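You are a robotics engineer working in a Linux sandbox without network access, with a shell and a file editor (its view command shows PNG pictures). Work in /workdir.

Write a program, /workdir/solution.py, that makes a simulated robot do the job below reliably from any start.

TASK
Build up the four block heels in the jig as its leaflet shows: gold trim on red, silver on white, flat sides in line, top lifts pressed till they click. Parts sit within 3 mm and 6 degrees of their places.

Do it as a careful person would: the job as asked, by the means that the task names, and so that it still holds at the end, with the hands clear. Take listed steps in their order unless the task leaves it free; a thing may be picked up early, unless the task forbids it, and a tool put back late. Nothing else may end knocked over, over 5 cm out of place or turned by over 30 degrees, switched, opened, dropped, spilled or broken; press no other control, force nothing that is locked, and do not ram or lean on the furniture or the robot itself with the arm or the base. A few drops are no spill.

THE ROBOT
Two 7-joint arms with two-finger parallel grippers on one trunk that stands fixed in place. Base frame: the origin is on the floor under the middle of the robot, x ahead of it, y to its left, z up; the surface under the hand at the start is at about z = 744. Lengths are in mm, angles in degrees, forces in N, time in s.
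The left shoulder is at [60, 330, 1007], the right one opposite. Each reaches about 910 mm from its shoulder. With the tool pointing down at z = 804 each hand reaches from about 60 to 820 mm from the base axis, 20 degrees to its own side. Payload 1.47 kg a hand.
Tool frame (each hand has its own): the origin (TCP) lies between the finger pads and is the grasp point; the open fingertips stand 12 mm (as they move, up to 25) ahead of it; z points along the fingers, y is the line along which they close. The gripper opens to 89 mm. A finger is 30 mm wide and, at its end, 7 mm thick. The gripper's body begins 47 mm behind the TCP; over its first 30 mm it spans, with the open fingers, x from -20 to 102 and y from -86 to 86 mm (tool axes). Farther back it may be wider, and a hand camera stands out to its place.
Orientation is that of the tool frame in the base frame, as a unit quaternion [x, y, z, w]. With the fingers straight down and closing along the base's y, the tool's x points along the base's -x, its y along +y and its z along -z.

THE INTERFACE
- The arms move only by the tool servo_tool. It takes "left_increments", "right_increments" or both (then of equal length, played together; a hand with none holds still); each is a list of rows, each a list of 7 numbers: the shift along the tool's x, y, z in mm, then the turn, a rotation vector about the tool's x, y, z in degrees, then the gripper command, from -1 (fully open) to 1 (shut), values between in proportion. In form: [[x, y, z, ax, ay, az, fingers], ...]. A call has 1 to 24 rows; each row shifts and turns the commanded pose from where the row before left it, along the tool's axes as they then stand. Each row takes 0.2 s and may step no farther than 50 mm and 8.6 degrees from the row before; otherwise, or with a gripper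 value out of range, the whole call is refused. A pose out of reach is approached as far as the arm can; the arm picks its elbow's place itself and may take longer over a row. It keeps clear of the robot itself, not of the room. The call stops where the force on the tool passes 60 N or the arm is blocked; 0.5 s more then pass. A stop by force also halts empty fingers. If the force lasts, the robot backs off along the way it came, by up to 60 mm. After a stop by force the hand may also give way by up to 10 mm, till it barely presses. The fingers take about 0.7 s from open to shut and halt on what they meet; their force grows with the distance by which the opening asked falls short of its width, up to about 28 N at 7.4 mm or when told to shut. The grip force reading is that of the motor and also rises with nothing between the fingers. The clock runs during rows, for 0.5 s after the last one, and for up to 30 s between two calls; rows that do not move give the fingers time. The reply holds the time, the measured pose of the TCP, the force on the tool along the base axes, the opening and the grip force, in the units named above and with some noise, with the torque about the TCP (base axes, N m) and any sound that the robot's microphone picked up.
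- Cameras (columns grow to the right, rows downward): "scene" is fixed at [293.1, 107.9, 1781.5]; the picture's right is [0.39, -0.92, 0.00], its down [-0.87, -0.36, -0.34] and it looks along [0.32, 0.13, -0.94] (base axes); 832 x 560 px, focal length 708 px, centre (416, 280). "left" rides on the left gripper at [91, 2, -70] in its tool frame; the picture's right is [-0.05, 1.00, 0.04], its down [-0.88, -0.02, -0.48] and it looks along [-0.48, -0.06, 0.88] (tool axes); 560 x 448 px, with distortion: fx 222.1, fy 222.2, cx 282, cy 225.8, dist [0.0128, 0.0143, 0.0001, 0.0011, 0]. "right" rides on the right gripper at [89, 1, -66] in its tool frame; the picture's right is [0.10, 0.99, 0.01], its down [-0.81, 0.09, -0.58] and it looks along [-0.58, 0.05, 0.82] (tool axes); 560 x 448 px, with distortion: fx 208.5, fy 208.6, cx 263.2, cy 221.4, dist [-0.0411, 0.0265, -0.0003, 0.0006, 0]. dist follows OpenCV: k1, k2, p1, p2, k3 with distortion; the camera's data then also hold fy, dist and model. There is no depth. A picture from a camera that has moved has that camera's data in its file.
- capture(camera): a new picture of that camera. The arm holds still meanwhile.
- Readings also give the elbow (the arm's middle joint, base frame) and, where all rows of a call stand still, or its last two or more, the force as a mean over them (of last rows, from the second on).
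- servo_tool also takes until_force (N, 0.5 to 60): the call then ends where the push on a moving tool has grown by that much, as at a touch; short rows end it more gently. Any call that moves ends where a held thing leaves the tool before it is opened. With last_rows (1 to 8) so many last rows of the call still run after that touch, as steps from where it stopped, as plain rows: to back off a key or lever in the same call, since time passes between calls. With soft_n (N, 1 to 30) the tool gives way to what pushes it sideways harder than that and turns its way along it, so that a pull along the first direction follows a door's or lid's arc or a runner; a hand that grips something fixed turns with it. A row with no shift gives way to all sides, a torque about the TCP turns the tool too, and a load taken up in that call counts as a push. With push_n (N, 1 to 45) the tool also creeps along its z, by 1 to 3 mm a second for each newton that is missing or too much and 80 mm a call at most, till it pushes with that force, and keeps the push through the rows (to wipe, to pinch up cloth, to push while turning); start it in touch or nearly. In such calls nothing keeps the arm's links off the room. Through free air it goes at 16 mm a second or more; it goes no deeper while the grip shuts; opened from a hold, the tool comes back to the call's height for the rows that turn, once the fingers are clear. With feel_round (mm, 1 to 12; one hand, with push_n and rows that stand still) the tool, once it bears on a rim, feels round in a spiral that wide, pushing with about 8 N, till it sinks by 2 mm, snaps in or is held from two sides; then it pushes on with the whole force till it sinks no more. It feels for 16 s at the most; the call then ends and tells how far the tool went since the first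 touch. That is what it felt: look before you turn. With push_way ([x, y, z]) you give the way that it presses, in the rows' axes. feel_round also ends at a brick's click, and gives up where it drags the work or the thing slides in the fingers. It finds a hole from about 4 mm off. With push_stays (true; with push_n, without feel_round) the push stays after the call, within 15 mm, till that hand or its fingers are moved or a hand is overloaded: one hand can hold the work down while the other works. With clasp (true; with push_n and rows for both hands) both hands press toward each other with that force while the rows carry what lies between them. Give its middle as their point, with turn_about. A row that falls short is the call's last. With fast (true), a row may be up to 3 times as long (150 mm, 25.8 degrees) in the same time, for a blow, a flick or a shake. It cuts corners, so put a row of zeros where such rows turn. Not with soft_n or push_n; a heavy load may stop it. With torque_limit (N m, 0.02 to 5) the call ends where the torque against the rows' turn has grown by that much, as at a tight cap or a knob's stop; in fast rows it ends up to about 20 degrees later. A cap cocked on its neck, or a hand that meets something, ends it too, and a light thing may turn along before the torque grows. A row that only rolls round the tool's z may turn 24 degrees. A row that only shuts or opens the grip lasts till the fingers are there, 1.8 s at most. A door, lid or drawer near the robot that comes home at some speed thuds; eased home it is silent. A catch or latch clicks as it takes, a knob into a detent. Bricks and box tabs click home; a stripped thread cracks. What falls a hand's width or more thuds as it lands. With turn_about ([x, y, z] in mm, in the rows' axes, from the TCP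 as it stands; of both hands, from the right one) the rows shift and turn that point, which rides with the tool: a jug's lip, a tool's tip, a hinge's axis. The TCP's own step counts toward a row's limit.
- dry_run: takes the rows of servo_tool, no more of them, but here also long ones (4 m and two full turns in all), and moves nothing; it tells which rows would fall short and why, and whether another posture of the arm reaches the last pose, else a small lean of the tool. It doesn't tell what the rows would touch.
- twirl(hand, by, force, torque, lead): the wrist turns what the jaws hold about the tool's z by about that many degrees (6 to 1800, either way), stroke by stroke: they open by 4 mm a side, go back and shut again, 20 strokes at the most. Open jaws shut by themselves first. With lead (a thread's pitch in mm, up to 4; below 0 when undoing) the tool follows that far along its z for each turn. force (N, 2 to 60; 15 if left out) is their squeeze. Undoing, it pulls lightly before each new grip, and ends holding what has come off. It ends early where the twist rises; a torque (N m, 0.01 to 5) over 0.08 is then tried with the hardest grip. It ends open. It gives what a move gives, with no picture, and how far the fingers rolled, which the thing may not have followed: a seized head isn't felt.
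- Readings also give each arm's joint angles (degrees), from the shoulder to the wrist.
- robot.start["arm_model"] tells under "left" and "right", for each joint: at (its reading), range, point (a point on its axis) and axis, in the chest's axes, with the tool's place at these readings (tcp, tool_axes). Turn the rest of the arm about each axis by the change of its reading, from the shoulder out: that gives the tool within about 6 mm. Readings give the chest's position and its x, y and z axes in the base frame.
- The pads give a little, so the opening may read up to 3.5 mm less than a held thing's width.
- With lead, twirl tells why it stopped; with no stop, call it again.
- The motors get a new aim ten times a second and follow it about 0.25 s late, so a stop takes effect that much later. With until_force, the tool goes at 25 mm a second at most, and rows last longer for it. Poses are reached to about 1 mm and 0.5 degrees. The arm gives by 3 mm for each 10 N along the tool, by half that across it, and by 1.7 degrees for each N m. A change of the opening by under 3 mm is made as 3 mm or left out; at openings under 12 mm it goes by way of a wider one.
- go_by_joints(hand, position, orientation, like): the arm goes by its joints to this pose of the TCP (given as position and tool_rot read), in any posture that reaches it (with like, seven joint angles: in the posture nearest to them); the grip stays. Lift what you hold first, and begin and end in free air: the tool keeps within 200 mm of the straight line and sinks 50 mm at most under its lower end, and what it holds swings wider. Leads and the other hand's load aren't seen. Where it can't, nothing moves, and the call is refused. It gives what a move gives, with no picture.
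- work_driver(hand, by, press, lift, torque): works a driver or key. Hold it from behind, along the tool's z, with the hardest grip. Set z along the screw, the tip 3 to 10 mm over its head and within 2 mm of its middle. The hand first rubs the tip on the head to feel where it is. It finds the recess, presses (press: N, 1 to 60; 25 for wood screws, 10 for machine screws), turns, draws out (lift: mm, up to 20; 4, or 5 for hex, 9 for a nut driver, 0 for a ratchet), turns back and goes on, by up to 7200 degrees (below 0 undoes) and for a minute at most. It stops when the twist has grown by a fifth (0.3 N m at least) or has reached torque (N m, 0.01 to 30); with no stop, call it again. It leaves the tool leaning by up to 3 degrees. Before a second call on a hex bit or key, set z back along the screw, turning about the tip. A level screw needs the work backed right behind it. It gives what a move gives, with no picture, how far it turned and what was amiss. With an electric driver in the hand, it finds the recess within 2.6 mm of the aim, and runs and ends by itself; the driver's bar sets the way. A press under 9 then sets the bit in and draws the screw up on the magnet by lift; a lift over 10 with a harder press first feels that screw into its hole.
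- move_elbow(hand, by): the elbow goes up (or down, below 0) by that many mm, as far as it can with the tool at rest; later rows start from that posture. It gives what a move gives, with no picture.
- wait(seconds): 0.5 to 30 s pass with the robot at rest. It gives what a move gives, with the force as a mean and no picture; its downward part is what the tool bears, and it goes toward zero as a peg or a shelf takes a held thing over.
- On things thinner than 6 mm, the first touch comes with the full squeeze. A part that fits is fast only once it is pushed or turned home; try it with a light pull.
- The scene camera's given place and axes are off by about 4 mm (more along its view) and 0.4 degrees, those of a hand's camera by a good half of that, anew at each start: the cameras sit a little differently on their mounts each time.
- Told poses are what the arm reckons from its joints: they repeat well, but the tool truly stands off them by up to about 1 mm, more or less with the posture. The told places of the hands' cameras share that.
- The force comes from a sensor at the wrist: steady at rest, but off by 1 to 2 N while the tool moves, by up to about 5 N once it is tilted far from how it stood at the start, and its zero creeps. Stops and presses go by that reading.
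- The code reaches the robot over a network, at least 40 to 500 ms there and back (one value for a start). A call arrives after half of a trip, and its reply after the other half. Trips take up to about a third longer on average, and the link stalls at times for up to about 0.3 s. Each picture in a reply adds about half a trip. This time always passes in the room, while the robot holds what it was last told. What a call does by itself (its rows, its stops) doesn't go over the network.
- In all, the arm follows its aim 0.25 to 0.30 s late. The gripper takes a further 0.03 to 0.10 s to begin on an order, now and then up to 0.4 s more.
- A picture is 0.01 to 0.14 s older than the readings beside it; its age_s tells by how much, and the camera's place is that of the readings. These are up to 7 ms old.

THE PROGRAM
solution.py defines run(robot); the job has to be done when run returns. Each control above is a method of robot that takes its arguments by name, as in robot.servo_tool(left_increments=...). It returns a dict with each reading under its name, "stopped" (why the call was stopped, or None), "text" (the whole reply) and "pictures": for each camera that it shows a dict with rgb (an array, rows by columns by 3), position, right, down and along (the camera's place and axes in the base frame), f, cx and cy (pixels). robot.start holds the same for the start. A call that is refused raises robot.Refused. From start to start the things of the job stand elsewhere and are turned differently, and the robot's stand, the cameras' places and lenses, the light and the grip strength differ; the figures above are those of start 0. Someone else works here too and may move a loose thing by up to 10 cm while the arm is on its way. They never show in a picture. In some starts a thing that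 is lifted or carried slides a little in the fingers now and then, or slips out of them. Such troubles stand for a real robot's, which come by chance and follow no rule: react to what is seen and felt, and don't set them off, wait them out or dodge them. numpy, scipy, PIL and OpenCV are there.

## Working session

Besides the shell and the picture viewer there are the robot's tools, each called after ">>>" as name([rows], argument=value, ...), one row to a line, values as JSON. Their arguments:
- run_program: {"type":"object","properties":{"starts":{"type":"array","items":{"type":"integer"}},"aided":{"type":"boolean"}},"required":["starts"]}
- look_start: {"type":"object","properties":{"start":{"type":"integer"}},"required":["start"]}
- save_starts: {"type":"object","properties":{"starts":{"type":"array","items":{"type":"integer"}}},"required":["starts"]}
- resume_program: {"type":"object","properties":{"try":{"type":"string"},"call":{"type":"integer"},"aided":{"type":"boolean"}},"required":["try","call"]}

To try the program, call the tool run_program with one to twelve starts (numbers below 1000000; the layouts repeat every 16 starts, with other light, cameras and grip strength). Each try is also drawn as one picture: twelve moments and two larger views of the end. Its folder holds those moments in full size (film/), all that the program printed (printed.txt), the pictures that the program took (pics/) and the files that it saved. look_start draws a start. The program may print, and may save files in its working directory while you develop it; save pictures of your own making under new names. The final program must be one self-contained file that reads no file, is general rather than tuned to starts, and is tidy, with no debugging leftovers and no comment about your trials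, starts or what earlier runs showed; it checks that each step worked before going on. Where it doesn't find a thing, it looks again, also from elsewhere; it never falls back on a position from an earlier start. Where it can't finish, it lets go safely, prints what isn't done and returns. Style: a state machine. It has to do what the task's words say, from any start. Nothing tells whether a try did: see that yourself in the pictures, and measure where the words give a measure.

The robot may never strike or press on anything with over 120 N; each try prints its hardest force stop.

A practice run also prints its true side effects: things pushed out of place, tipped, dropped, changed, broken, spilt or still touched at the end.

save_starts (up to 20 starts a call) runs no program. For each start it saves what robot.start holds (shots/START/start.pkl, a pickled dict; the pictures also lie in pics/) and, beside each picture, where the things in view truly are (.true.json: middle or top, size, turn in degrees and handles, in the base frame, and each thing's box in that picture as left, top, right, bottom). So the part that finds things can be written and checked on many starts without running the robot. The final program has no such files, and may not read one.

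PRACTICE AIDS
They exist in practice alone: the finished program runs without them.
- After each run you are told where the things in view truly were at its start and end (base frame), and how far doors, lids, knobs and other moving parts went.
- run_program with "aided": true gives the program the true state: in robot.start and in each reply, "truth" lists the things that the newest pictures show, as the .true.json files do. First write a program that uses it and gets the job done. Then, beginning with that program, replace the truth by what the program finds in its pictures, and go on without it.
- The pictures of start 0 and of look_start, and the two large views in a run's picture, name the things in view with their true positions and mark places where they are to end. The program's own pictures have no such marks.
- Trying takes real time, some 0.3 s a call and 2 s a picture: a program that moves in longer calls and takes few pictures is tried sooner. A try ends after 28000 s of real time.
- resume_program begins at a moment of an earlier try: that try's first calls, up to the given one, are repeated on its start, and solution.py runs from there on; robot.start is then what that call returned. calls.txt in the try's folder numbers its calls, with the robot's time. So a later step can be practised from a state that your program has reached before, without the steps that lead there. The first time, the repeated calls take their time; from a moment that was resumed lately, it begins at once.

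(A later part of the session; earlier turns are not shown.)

View /workdir/v/a.png

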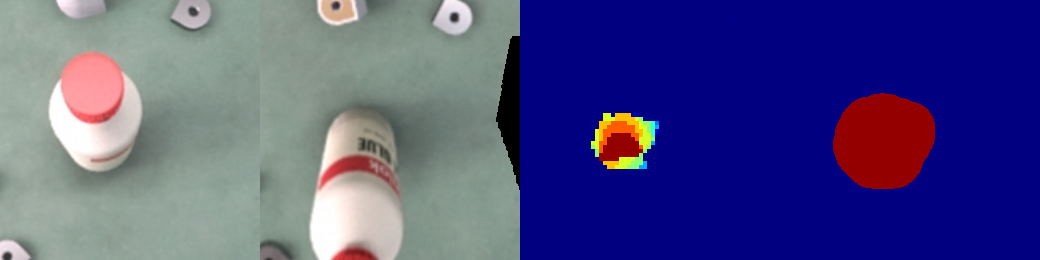

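```bash
cd /workdir && ls && wc -l src/*.py && cat build.sh
```

```text
build.sh
dev
dv.py
ed.py
ld.py
lg.sh
mont.py
ov.py
pics
r.py
rel.py
runs
shots
sm.py
solution.py
src
src_019
src_023
start0
t.py
up.py
v
   99 src/00_head.py
  162 src/10_view.py
   50 src/15_hand.py
  108 src/20_shape.py
   98 src/25_parts.py
  115 src/30_fit.py
  113 src/35_plan.py
  322 src/37_bench.py
  207 src/40_arm.py
  233 src/50_grasp.py
   93 src/60_move.py
  424 src/70_job.py
 2024 total
#!/bin/sh
# dev build; "./build.sh final" gives the clean program
cd /workdir
if [ "$1" = final ]; then cat src/*.py | grep -v "^ *note(" > solution.py; else cat src/*.py dev/log.py dev/devjob.py $1 > solution.py; fi
python3 -c "import solution"
```

```bash
cd /workdir && cat src/00_head.py src/10_view.py src/15_hand.py
```

```text
"""Build up four block heels in their jig, as its leaflet shows.

The order is: heels into the nests, keeper bar onto its pins, tubes into the
heels, trim plates over the tubes, top lifts pressed in till they click.
Lengths are in mm, angles in degrees, forces in N.  A pose is a 4 x 4 matrix.
"""
import contextlib
import dataclasses
import functools
import itertools
import math
import re

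import cv2
import numpy as np
from scipy import ndimage
from scipy.spatial import ConvexHull
from scipy.spatial.transform import Rotation

X, Y, Z = np.eye(3)


class Trouble(Exception):
    """A step did not work out."""


# ------------------------------------------------------------------ poses

def unit(v):
    v = np.asarray(v, float)
    return v / np.maximum(np.linalg.norm(v, axis=-1, keepdims=True), 1e-9)


def norm(v):
    return float(np.linalg.norm(v))


def shift(x=0.0, y=0.0, z=0.0):
    pose = np.eye(4)
    pose[:3, 3] = x, y, z
    return pose


def turn(vector):
    """The pose that turns by a rotation vector."""
    pose = np.eye(4)
    pose[:3, :3] = cv2.Rodrigues(np.radians(np.asarray(vector, float)))[0]
    return pose


def turn_of(pose):
    return Rotation.from_matrix(pose[:3, :3]).as_rotvec(degrees=True)


def inverse(pose):
    result = np.eye(4)
    result[:3, :3] = pose[:3, :3].T
    result[:3, 3] = -pose[:3, 3] @ pose[:3, :3]
    return result


def carry(pose, points):
    return np.asarray(points) @ pose[:3, :3].T + pose[:3, 3]


def place_of(pose):
    return pose[:3, 3]


def moved_to(pose, point):
    result = pose.copy()
    result[:3, 3] = point
    return result


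def upright(point, yaw):
    return shift(*point) @ turn(Z * yaw)


def bearing(v):
    return math.degrees(math.atan2(v[1], v[0]))


def yaw_of(pose):
    return bearing(pose[:3, 0])


def angle_between(a, b):
    return math.degrees(math.acos(np.clip(unit(a) @ unit(b), -1, 1)))


def tilt_of(pose):
    return angle_between(pose[:3, 2], Z)


def wrap(angle):
    return (angle + 180) % 360 - 180


# --------------------------------------------------------------- pictures

DIRECTIONS = 16


def sample(image, pixels):
    """The image's values at an array of (column, row) places."""
    flat = np.asarray(pixels, np.float32).reshape(-1, 2)
    padded = np.zeros((-(-max(len(flat), 1) // 512) * 512, 2), np.float32)
    padded[:len(flat)] = flat
    values = cv2.remap(image, padded.reshape(-1, 512, 2), None, cv2.INTER_LINEAR,
                       borderMode=cv2.BORDER_REPLICATE)
    values = values.reshape((len(padded),) + image.shape[2:])[:len(flat)]
    return values.reshape(np.shape(pixels)[:-1] + image.shape[2:])


def grown(image, cells):
    """The image with its high places widened, or narrowed if cells is below zero."""
    disc = cv2.getStructuringElement(cv2.MORPH_ELLIPSE, (2 * abs(int(cells)) + 1,) * 2)
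    return cv2.dilate(image, disc) if cells > 0 else cv2.erode(image, disc)


def tint_of(rgb):
    """A colour without its brightness: the logarithms of green to red and of green to blue."""
    level = np.log(np.asarray(rgb, np.float32) + 4)
    return level[..., 1:2] - level[..., ::2]


class View:
    """A picture with its camera, corrected by that camera's mounting error."""

    def __init__(self, picture, mount_error):
        self.rgb = np.ascontiguousarray(picture["rgb"], np.float32)
        self.smooth = cv2.GaussianBlur(self.rgb, (0, 0), 0.6)
        self.told = shift(*picture["position"])
        axes = np.column_stack([picture[name] for name in ("right", "down", "along")])
        self.told[:3, :3] = Rotation.from_matrix(axes).as_matrix()
        self.mount_error = mount_error
        self.focal = np.array([picture["f"], picture.get("fy", picture["f"])])
        self.middle = np.array([picture["cx"], picture["cy"]])
        self.distortion = picture.get("dist", np.zeros(5))
        r2, (k1, k2) = np.arange(0, 5, 0.05), self.distortion[:2]
        self.lens_limit = r2[1 + 3 * k1 * r2 + 5 * k2 * r2 * r2 > 0.3].max()
        self.size = np.array(self.rgb.shape[1::-1])
        self.unhidden = np.ones(self.rgb.shape[:2], np.float32)
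        self.neutral = np.zeros(2)
        self.tool = None

    @property
    def pose(self):
        return self.told @ shift(*self.mount_error[:3]) @ turn(self.mount_error[3:])

    @property
    def eye(self):
        return place_of(self.pose)

    def distort(self, flat):
        k1, k2, p1, p2, k3 = self.distortion
        x, y = flat[..., 0], flat[..., 1]
        r2 = np.minimum(x * x + y * y, self.lens_limit)
        radial = 1 + r2 * (k1 + r2 * (k2 + r2 * k3))
        return np.stack([x * radial + 2 * p1 * x * y + p2 * (r2 + 2 * x * x),
                         y * radial + 2 * p2 * x * y + p1 * (r2 + 2 * y * y)], -1)

    def project(self, points):
        local = carry(inverse(self.pose), points)
        flat = np.clip(local[..., :2] / np.maximum(local[..., 2:], 1e-3), -9, 9)
        return self.distort(flat) * self.focal + self.middle

    def ray(self, pixels):
        seen = (np.asarray(pixels, float) - self.middle) / self.focal
        flat = seen.copy()
        for _ in range(20):
            flat += 0.6 * (seen - self.distort(flat))
        local = np.concatenate([flat, np.ones_like(flat[..., :1])], -1)
        return unit(local) @ self.pose[:3, :3].T

    def on_level(self, pixels, z):
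        ray = self.ray(pixels)
        return self.eye + ray * (z - self.eye[2]) / np.minimum(ray[..., 2:], -1e-3)

    def shows(self, pixels, border=2):
        inside = np.all((pixels > border) & (pixels < self.size - 1 - border), -1)
        return inside & (sample(self.unhidden, pixels) > 0.5)

    def cover(self, clouds, grow):
        """The mask of what convex point clouds cover in the picture."""
        mask = np.zeros(self.unhidden.shape, np.uint8)
        for cloud in clouds:
            ahead = cloud[carry(inverse(self.pose), cloud)[:, 2] > 15]
            if len(ahead) > 2:
                hull = cv2.convexHull(np.round(16 * self.project(ahead)).astype(np.int32))
                cv2.fillConvexPoly(mask, hull, 1, shift=4)
        return grown(mask, grow) > 0

    def mask_hand(self, tool, gap):
        """Leave out what the hand hides, and take its grey fingers as the neutral colour."""
        fingers, body = ([carry(tool, box_points([box], 12)) for box in boxes]
                         for boxes in (finger_boxes(gap), body_boxes(gap)))
        self.tool = tool
        self.unhidden[self.cover(fingers, 1) | self.cover(body, 6)] = 0
        self.neutral = tint_of(self.rgb[self.cover(fingers, -6)].mean(0)) - FINGER_TINT

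    def light(self):
        return self.smooth.mean(2)

    def edge_maps(self):
        """For each of some directions, how much more the picture changes along it than across."""
        pixels = np.indices(self.size).T
        across = np.array([np.linalg.norm(sample(self.smooth, pixels + step)
                                          - sample(self.smooth, pixels - step), axis=-1)
                           for step in circle(0.8, 0, corners=2 * DIRECTIONS)[:DIRECTIONS, :2]])
        aside = np.roll(across, DIRECTIONS // 2, 0)
        return (across - aside) / (across + aside + 4 + 0.1 * self.light)

    def tint(self):
        return tint_of(cv2.GaussianBlur(self.rgb, (0, 0), 0.9)) - self.neutral

    def blueness(self):
        """Blue is above zero here; red, gold and wood are below it."""
        return self.tint[..., 0] - self.tint[..., 1]

    def greenness(self):
        return self.tint.sum(2) * (np.abs(self.blueness - 0.05) < 0.24)

    def wood(self):
        return (self.blueness < -0.3) & (np.abs(self.tint[..., 0] + 0.36) < 0.24)

    def mat_colour(self):
        """How green and how bright the bench mat is in this picture."""
        green, light = self.greenness[::4, ::4], self.light[::4, ::4]
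        lit = (self.unhidden[::4, ::4] > 0) & (light > 45) & (light < 215)
        chosen = lit & (green >= np.percentile(green[lit], 70))
        return np.median(green[chosen]), np.median(light[chosen])

    def shade(self):
        """The logarithm of the brightness against the mat's."""
        return np.log((self.light + 8) / self.mat_colour[1])

    def blackness(self):
        """High where it is darker and less green than the mat."""
        return -np.maximum(self.shade, -0.8) - 0.7 * np.clip(self.greenness / self.mat_colour[0], 0, 1)

    def mat(self):
        """1 where the picture surely shows the bare mat."""
        green, light = self.mat_colour
        green = ((self.greenness > max(0.5 * green, 0.09)) & (self.light > 0.35 * light)
                 & (self.smooth.max(2) < 245) & (self.unhidden > 0))
        weight = green.astype(np.float32) + 1e-3
        usual = cv2.blur(self.light * weight, (91, 91)) / cv2.blur(weight, (91, 91))
        patches = ndimage.label(green & (self.light > 0.45 * usual) & (self.light < 1.25 * usual))[0]
        return ((patches > 0) & (np.bincount(patches.ravel())[patches] > 500)).astype(np.float32)


# --------------------------------------------------------- the hand's bulk

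FULL_GAP = 88.8
FINGER_HALF_WIDTH = 15.0
FINGER_TINT = np.float32([0.0, 0.06])


def tip_reach(gap):
    """How far the fingertips stand ahead of the TCP at an opening."""
    return float(np.interp(gap, (0, 17, 33.6, 44.4, 55.7, 66.5, 78, FULL_GAP),
                           (25.0, 25.2, 24.7, 23.7, 22.1, 19.8, 16.6, 12.2)))


def finger_boxes(gap):
    """The (x, y, z) ranges that the fingers fill, in the tool's frame."""
    tip, pad = tip_reach(gap), gap / 2
    one = [((-15.5, 15.5), (pad, pad + 7), (tip - 15, tip)),
           ((-16, 16), (pad, pad + 9.5), (tip - 42, tip - 15))]
    return one + [(x, (-y[1], -y[0]), z) for x, y, z in one]


def body_boxes(gap):
    tip, pad = tip_reach(gap), gap / 2
    one = [((-18, 18), (pad + 1, pad + 22), (tip - 58, tip - 40)),
           ((-18, 18), (pad + 5, min(pad + 50, 87)), (-88, tip - 56))]
    return one + [(x, (-y[1], -y[0]), z) for x, y, z in one] + [
        ((-20, 20), (-52, 52), (-66, -47)), ((-50, 32), (-56, 56), (-120, -64)),
        ((-40, 40), (-66, 66), (-165, -120))]


def box_points(boxes, spacing):
    """Points spread over the surfaces of boxes."""
    clouds = []
    for box in boxes:
        lines = [np.linspace(low, high, 2 + int((high - low) / spacing)) for low, high in box]
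        cloud = np.stack(np.meshgrid(*lines), -1).reshape(-1, 3)
        clouds.append(cloud[np.any(np.isclose(cloud[:, :, None], box), (1, 2))])
    return np.vstack(clouds)


@functools.lru_cache(None)
def hand_points(gap, camera):
    """Points all over the hand, with its camera and the camera's stalk."""
    x, y, z = camera
    outrigger = [((x - 22, x + 24), (y - 22, y + 22), (z - 34, z + 14)),
                 ((30, x + 20), (-16, 16), (-165, z - 20)), ((-46, 46), (-46, 46), (-240, -165))]
    return np.vstack([box_points(finger_boxes(gap), 6), box_points(body_boxes(gap)[:4], 15),
                      box_points(body_boxes(gap)[4:] + outrigger, 25)])
```

```bash
cd /workdir && cat src/20_shape.py src/25_parts.py src/30_fit.py src/35_plan.py
```

```text
# ----------------------------------------------------------------- shapes

def circle(radius, z, x=0.0, y=0.0, corners=20):
    angles = np.arange(corners) * 2 * math.pi / corners
    return np.column_stack([x + radius * np.cos(angles), y + radius * np.sin(angles),
                            np.full(corners, z)])


def rectangle(x0, x1, y0, y1, z):
    return np.array([[x0, y0, z], [x1, y0, z], [x1, y1, z], [x0, y1, z]], float)


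def d_outline(flat, corner, middle, side, back, z, corners=17):
    """A heel's outline round its bore: flat side toward -x, round back toward +x."""
    angles = np.linspace(-math.pi / 2, math.pi / 2, corners)
    arc = np.column_stack([middle + (back - middle) * np.cos(angles), side * np.sin(angles),
                           np.full(corners, z)])
    return np.vstack([[-flat, -corner, z], arc, [-flat, corner, z]])


class Shape:
    """Convex bodies and surface marks, with points along all of their edges."""

    def __init__(self, spacing=2.5):
        self.spacing = spacing
        self.bodies, self.planes = [], []
        self.edges = np.zeros((0, 5, 3))

    def add_edge(self, a, b, one, other, widths=(99.0, 99.0)):
        """An edge between two faces, given by their normals and their widths."""
        count = max(1, round(norm(b - a) / self.spacing))
        rows = np.empty((count, 5, 3))
        rows[:, 0] = a + np.outer((np.arange(count) + 0.5) / count, b - a)
        sharp = one is other or one @ other < 0.7
        rows[:, 1:] = unit(b - a), one, other, (*widths, sharp)
        self.edges = np.concatenate([self.edges, rows])

    def add_body(self, low, high, edges=("low", "high", "side")):
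        """The solid between two anticlockwise outlines."""
        self.bodies.append(np.vstack([low, high]))
        planes = ConvexHull(self.bodies[-1]).equations
        self.planes.append(np.unique(planes.round(4), axis=0))
        sides = unit(np.cross(np.roll(low, -1, 0) - low, high - low))
        height, width = high[0, 2] - low[0, 2], np.ptp(high[:, :2], axis=0).min()
        for i, side in enumerate(sides):
            j = (i + 1) % len(sides)
            if "low" in edges:
                self.add_edge(low[i], low[j], -Z, side, (width, height))
            if "high" in edges:
                self.add_edge(high[i], high[j], Z, side, (width, height))
            if "side" in edges:
                self.add_edge(low[i], high[i], sides[i - 1], side, (width, width))
        return self

    def add_mark(self, outline, normal=Z, closed=True):
        for a, b in zip(outline if closed else outline[:-1], np.roll(outline, -1, 0)):
            self.add_edge(a, b, normal, normal)
        return self

    def scaled(self, scale):
        shape = Shape(self.spacing)
        shape.bodies = [body * scale for body in self.bodies]
        shape.planes = [planes * [1, 1, 1, scale] for planes in self.planes]
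        shape.edges = self.edges * np.array([scale, 1, 1, 1, 1])[:, None]
        return shape

    @property
    def corners(self):
        return np.vstack(self.bodies)

    def grounded(self, pose):
        """The pose, turned as the given one, in which the shape touches down at the origin."""
        corners = carry(pose, self.corners)
        low, high = corners.min(0), corners.max(0)
        return shift(*-(low + high)[:2] / 2, -low[2]) @ pose

    def holds(self, points):
        return np.any([(points @ planes[:, :3].T + planes[:, 3]).max(1) < 0
                       for planes in self.planes], 0)

    def exits(self, starts, ends, margin=0.0):
        """At what share of its length each line leaves the shape; 0 where it misses it."""
        shares = np.zeros(len(starts))
        for planes in self.planes:
            depth = starts @ planes[:, :3].T + planes[:, 3] - margin
            slope = (ends - starts) @ planes[:, :3].T
            slope[np.abs(slope) < 1e-9] = 1e-9
            enter = np.where(slope < 0, -depth / slope, 0).max(1, initial=0)
            leave = np.where(slope > 0, -depth / slope, 1).min(1, initial=1)
            shares = np.maximum(shares, leave * (enter < leave))
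        return shares

    def hides(self, points, eye, margin=-0.15):
        return self.exits(points, eye, margin) > 0

    def edges_seen(self, eye, focal):
        """The indices of the edge points that show as edges from the eye."""
        points, _, one, other, facts = self.edges.transpose(1, 0, 2)
        sight = eye - points
        sight *= focal / (sight * sight).sum(1, keepdims=True)
        first = (one * sight).sum(1) * facts[:, 0]
        second = (other * sight).sum(1) * facts[:, 1]
        outline = (first > 0) != (second > 0)
        crease = (facts[:, 2] > 0) & (np.minimum(first, second) > 2.5)
        seen = np.flatnonzero(outline | crease)
        return seen[~self.hides(points[seen], eye)]


# ---------------------------------------- the kit's measures, before scaling

JIG_THICKNESS = 11.9
NEST_PITCH = 69.87
PIN_X, PIN_Y, PIN_HEIGHT = -33.13, 147.5, 19.0
LABEL_X = (-58.9, -45.2)
KEEPER_LENGTH, KEEPER_WIDTH, KEEPER_HEIGHT = 318.7, 17.3, 12.6
HEEL_FOOT, HEEL_TOP, HEEL_HEIGHT, HEEL_BORE = 22.6, 16.75, 44.0, 4.45
HEEL_SIDE_TILT = 97.9
TUBE_RADIUS, TUBE_BORE, TUBE_LENGTH = 3.75, 1.8, 34.7
TRIM_RADIUS, TRIM_HEIGHT = 16.55, 7.9
LIFT_HEIGHT, LIFT_PIN, LIFT_TILT = 7.9, 11.4, 36.5
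TUBE_RACK, LIFT_RACK = (31.4, 126.7, 19.1), (26.0, 223.5, 17.5)
TUBE_PITCH, TUBE_OVER_BENCH, TUBE_TOP = 31.1, 39.3, 51.0


def jig_shape():
    shape = Shape(spacing=4)
    shape.add_body(rectangle(-59.6, 47.5, -169.2, 169.2, -JIG_THICKNESS),
                   rectangle(-58.9, 46.8, -168.5, 168.5, 0), ["high"])
    for y in np.arange(-1.5, 2) * NEST_PITCH:
        shape.add_mark(rectangle(*LABEL_X, y - 21.35, y + 21.35, 0), closed=False)
        inner, outer = (d_outline(12, r, 0, r, r - 0.3, 7.8, 9) + Y * y for r in (25.2, 30.35))
        shape.add_mark(np.vstack([outer, inner[::-1]]))
    for y in (-PIN_Y, PIN_Y):
        shape.add_body(circle(3.65, 0, PIN_X, y), circle(3.65, PIN_HEIGHT - 1.5, PIN_X, y),
                       ["low", "side"])
        shape.add_mark(circle(2.3, PIN_HEIGHT, PIN_X, y, 10))
    return shape


def keeper_shape():
    shape = Shape(spacing=3)
    x, end, foot = KEEPER_WIDTH / 2, KEEPER_LENGTH / 2, 135.9
    for y0, y1, z, edges in ((-end, end, 3.4, "high"), (-foot, foot, 3.4, "low"),
                             (-end, -foot, 0, "low"), (foot, end, 0, "low")):
        shape.add_body(rectangle(-x, x, y0, y1, z), rectangle(-x, x, y0, y1, KEEPER_HEIGHT),
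                       [edges])
    for y in (-PIN_Y, PIN_Y):
        shape.add_mark(circle(3.9, KEEPER_HEIGHT, 0, y))
    return shape


def heel_shape():
    foot = d_outline(22.75, 21.45, 0, HEEL_FOOT, 22.45, 0)
    top = d_outline(16.6, 15.9, 0, HEEL_TOP, HEEL_TOP, HEEL_HEIGHT)
    return Shape().add_body(foot, top).add_mark(circle(HEEL_BORE, HEEL_HEIGHT))


def tube_shape():
    shape = Shape().add_body(circle(TUBE_RADIUS, 0), circle(TUBE_RADIUS, TUBE_LENGTH))
    return shape.add_mark(circle(TUBE_BORE, TUBE_LENGTH, corners=12))


def trim_shape():
    low, high = (d_outline(TRIM_RADIUS, 15.8, 0, TRIM_RADIUS, TRIM_RADIUS, z)
                 for z in (0, TRIM_HEIGHT))
    return Shape().add_body(low, high).add_mark(circle(4.95, TRIM_HEIGHT))


def lift_shape():
    low, high = (d_outline(16.5, 15.5, 0, 16.2, 16.2, z) for z in (0, LIFT_HEIGHT))
    pin = (circle(1.5, z, corners=12) for z in (-LIFT_PIN, 0))
    return Shape().add_body(low, high).add_body(*pin, [])


def rack_shape(width, length, height):
    low, high = (rectangle(-width / 2, width / 2, -length / 2, length / 2, z) for z in (0, height))
    return Shape(spacing=4).add_body(low, high, ["high"])


SHAPES = {"jig": jig_shape(), "tube rack": rack_shape(*TUBE_RACK),
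          "lift rack": rack_shape(*LIFT_RACK), "heel": heel_shape(), "keeper": keeper_shape(),
          "tube": tube_shape(), "trim": trim_shape(), "lift": lift_shape()}
HEIGHTS = {"heel": HEEL_HEIGHT, "keeper": KEEPER_HEIGHT, "tube": TUBE_LENGTH,
           "trim": TRIM_HEIGHT, "lift": LIFT_HEIGHT}


class Thing:
    """A part or a fixture, where it was last seen."""

    def __init__(self, kind, scale, pose, colour=None):
        self.kind, self.pose, self.colour = kind, pose, colour
        self.shape = SHAPES[kind].scaled(scale)

    @property
    def place(self):
        return place_of(self.pose)

    @property
    def corners(self):
        return carry(self.pose, self.shape.corners)

    @property
    def body(self):
        return self.shape, self.pose


# ---------------------------------------------- fitting shapes to pictures

def edge_pixels(view, shape, pose, screens=()):
    """A shape's visible edge points: their indices, pixels and normals in the picture."""
    eye = view.eye
    seen = shape.edges_seen(carry(inverse(pose), eye), view.focal[0])
    points = carry(pose, shape.edges[seen, 0])
    pixels = view.project(points)
    run = view.project(points + shape.edges[seen, 1] @ pose[:3, :3].T) - pixels
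    keep = view.shows(pixels)
    keep &= np.linalg.norm(run, axis=1) > 0.3 * view.focal[0] / norm(place_of(pose) - eye)
    for other, other_pose in screens:
        back = inverse(other_pose)
        keep &= ~other.hides(carry(back, points), carry(back, eye), margin=0.8)
    return seen[keep], pixels[keep], unit(run[keep, ::-1] * [1, -1])


def find_edges(view, pixels, normals, reach):
    """How far along its normal each point's edge lies, and how clear that edge is."""
    offsets = np.arange(-reach - 1.5, reach + 1.6, 0.5)
    line = pixels[:, None] + offsets[:, None] * normals[:, None]
    along = (normals[:, ::-1] * [1, -1])[:, None]
    profile = sum(sample(view.smooth, line + k * along) for k in (-1, 0, 1)) / 3
    slope = np.linalg.norm(profile[:, 2:] - profile[:, :-2], axis=2)
    before, here, after = slope[:, :-2], slope[:, 1:-1], slope[:, 2:]
    offsets = offsets[2:-2]
    merit = np.sqrt(here) * np.exp(-0.5 * (offsets / reach) ** 2)
    merit *= (here >= before) & (here > after)
    rows, best = np.arange(len(pixels)), merit.argmax(1)
    before, here, after = before[rows, best], here[rows, best], after[rows, best]
    fine = 0.25 * (after - before) / np.maximum(2 * here - before - after, 1e-6)
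    clearness = np.clip((here - 3) / 9, 0, 1) * (merit[rows, best] > 0)
    return offsets[best] + np.clip(fine, -0.5, 0.5), clearness


def adjust(sightings, values, leeway, reaches=(5, 3, 2, 2), screens=()):
    """Adjust values till the shapes' edges lie on the pictures' edges.

    sightings(values) lists (view, shape, pose); leeway tells how far each value may be
    off.  Returns the values, and for each sighting the share of its edges that matched.
    """
    first, leeway = np.array(values, float), np.asarray(leeway, float)
    values, shares = first.copy(), []
    for reach in reaches:
        matches = []
        for view, shape, pose in sightings(values):
            seen, pixels, normals = edge_pixels(view, shape, pose, screens)
            matches.append((seen, pixels, normals, *find_edges(view, pixels, normals, reach)))

        def travel(trial):
            return np.concatenate([
                ((view.project(carry(pose, shape.edges[seen, 0])) - pixels) * normals).sum(1)
                for (view, shape, pose), (seen, pixels, normals, _, _)
                in zip(sightings(trial), matches)])

        slopes = np.column_stack([travel(values + step) / 1e-5 for step in np.diag(leeway) * 1e-5])
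        wanted = np.concatenate([match[3] for match in matches])
        clearness = np.concatenate([match[4] for match in matches])
        step = np.zeros(len(values))
        for width in np.geomspace(reach, 0.25 * reach, 5):
            weights = clearness / (1 + ((wanted - slopes @ step) / width) ** 2) ** 2
            step = np.linalg.solve((slopes.T * weights) @ slopes + np.eye(len(values)),
                                   slopes.T @ (weights * wanted) - (values - first) / leeway)
        values += step * leeway
        matched = (np.abs(wanted - slopes @ step) < 1.0) * np.minimum(2 * clearness, 1)
        ends = np.cumsum([len(match[0]) for match in matches])[:-1]
        shares = [part.mean() if len(part) > 7 else np.nan for part in np.split(matched, ends)]
    sightings(values)
    return values, np.array(shares)


def edge_scores(view, shape, pose, offsets, screens=()):
    """How much edge the picture has along a shape's edges, for each offset of the shape."""
    _, pixels, normals = edge_pixels(view, shape, pose, screens)
    moves = view.project(place_of(pose) + offsets) - view.project(place_of(pose))
    places = np.clip(np.float32(pixels) + np.float32(moves[:, None]), 0, np.float32(view.size - 1))
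    ways = np.round(np.arctan2(normals[:, 1], normals[:, 0]) * DIRECTIONS / math.pi) % DIRECTIONS
    places[..., 1] += ways * view.size[1]
    return sample(view.edge_maps.reshape(-1, view.size[0]), places).sum(1) / (len(pixels) + 5)


def refit(views, shape, pose, leeway, reaches=(4, 3, 2, 2), screens=(), axes=np.eye(4)):
    """A shape's pose fitted to pictures, and the share of its edges that matched.

    leeway holds three shifts and three turns, along and about the given axes.
    """
    frame = moved_to(axes, place_of(pose))

    def posed(values):
        return frame @ shift(*values[:3]) @ turn(values[3:]) @ inverse(frame) @ pose

    values, shares = adjust(lambda trial: [(view, shape, posed(trial)) for view in views],
                            np.zeros(6), leeway, reaches, screens)
    shares = shares[np.isfinite(shares)]
    return posed(values), float(shares.mean()) if len(shares) else 0.0


def search(views, shape, poses, offsets, screens=()):
    """The poses, each at its best offset and with its score, the best first."""
    found = []
    for pose in poses:
        scores = np.mean([edge_scores(view, shape, pose, offsets, screens) for view in views], 0)
        found.append((scores.max(), shift(*offsets[scores.argmax()]) @ pose))
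    return sorted(found, key=lambda item: -item[0])


def dark_spot(view, point, radius):
    """Where a hole lies near a point and level with it, and how dark it is against its rim."""
    spots = point + offsets_within(3.5, 0.15)
    inside, rim = (np.log(sample(view.light, view.project(spots[:, None] + pattern)) + 25)
                   for pattern in (offsets_within(0.8 * radius, radius / 4), circle(radius + 1.1, 0)))
    best = (rim.mean(1) - inside.mean(1)).argmax()
    return spots[best], np.percentile(rim[best], 15) - np.percentile(inside[best], 15)


# ------------------------------------------------- the bench seen from above

BENCH_LOW, BENCH_HIGH = np.array([180, -640]), np.array([1000, 920])
ROUGH_LEVEL, TALLEST = 744.0, 250


def level_grid(low, high, cell, z):
    xs, ys = (np.arange(a, b, cell) for a, b in zip(low[:2], high[:2]))
    return np.stack(np.meshgrid(xs, ys, z, indexing="ij"), -1)[:, :, 0]


def offsets_within(reach, step):
    grid = level_grid((-reach, -reach), (reach + step / 2,) * 2, step, 0.0).reshape(-1, 3)
    return grid[np.linalg.norm(grid, axis=1) < reach + step / 2]


def coarseness(view, points):
    """How coarsely a view shows level things at the points; infinite where it does not."""
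    sight = view.eye - points
    return np.where(view.shows(view.project(points), 8),
                    (sight * sight).sum(-1) / np.maximum(sight[..., 2], 1), np.inf)


def best_views(views, point, count):
    ranked = sorted(views, key=lambda view: coarseness(view, point))
    return [view for view in ranked[:count] if np.isfinite(coarseness(view, point))]


def blend(views, grid, layer, sieve=np.asarray):
    """A picture layer laid over a grid and sieved: the median of each cell's three best views."""
    values = np.array([sieve(sample(layer(view), view.project(grid))) for view in views])
    ranks = np.array([coarseness(view, grid) for view in views])
    order = np.argsort(ranks, 0)[:3]
    values, seen = np.take_along_axis(values, order, 0), np.isfinite(np.sort(ranks, 0)[:3])
    return np.median(np.where(seen, values, values[0]), 0) * seen[0]


def ring(image, radius):
    """Twelve values from a ring round each cell, the lowest first."""
    steps = np.round(circle(radius, 0, corners=12)[:, :2]).astype(int)
    return np.sort([np.roll(image, step, (0, 1)) for step in steps], 0)


def holes(shade):
    """How much each cell of 2 mm looks like the hole in a heel or a trim plate."""
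    shade = cv2.blur(shade, (3, 3))
    return ring(shade, 5)[1] - shade


def blots(blackness):
    """How much each cell of 2 mm looks like the middle of a top lift."""
    blackness = cv2.blur(blackness, (3, 3))
    return np.minimum(ring(blackness, 4)[1], blackness) - ring(blackness, 14)[7]


def peaks(score, apart, count, least):
    """The grid indices of the highest peaks that lie some cells apart."""
    score, found = score.copy(), []
    while len(found) < count and score.max() > least:
        row, column = np.unravel_index(score.argmax(), score.shape)
        found.append((row, column))
        cv2.circle(score, (int(column), int(row)), round(apart), least, -1)
    return found


def oblongs(image, grid, length, width, count):
    """The poses of the oblongs (long along y) that stand out most from their surroundings."""
    cell = grid[1, 0, 0] - grid[0, 0, 0]
    span = np.arange(-round(0.62 * length / cell), round(0.62 * length / cell) + 1) * cell
    offsets = np.stack(np.meshgrid(span, span, 0, indexing="ij"), -1)[:, :, 0]
    yaws, scores = np.arange(-90, 90, 2), []
    for yaw in yaws:
        outside = (np.abs(carry(turn(-Z * yaw), offsets))[..., :2] - (width / 2, length / 2)).max(2)
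        inner, rim = np.clip(0.5 - outside / cell, 0, 1), 1.0 * (np.abs(outside - 14) < 10)
        scores.append(cv2.filter2D(image, -1, inner / inner.sum() - rim / rim.sum(),
                                   borderType=cv2.BORDER_REPLICATE))
    best, turns = np.max(scores, 0), yaws[np.argmax(scores, 0)]
    return [upright(grid[at], turns[at]) for at in peaks(best, 0.4 * length / cell, count, 0.2)]


def cells_of(points):
    """The indices of points in a map of the bench with cells of a millimetre."""
    cells = np.clip(np.round(points[..., :2]), BENCH_LOW, BENCH_HIGH - 1) - BENCH_LOW
    return tuple(np.moveaxis(cells.astype(int), -1, 0))


def heights_of(things, level):
    """A map of how high the things stand above the bench."""
    heights = np.zeros(BENCH_HIGH - BENCH_LOW, np.uint8)
    for thing in things:
        corners = thing.corners
        feet = level_grid(np.floor(corners.min(0)), corners.max(0), 1, level).reshape(-1, 3)
        tops = thing.shape.exits(*(carry(inverse(thing.pose), feet + Z * z) for z in (0, TALLEST)))
        heights[cells_of(feet)] = np.maximum(heights[cells_of(feet)], np.round(tops * TALLEST))
    return heights


class Relief:
    """What stands on the bench, for telling how much room the hand has."""

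    MARGINS = np.array([-1, 0, 1, 2, 3, 5, 8, 12, 18, 26, 36])

    def __init__(self, heights, level):
        self.level = level
        layers = itertools.accumulate(np.diff(self.MARGINS[1:]), grown, initial=heights)
        self.layers = np.stack(list(layers), -1)

    def room(self, points):
        """How far a cloud of points is from anything as high as they are; -1 if inside it."""
        free = self.layers[cells_of(points)] < points[..., 2:] - self.level
        return self.MARGINS[free.all(-2).sum(-1)]
```

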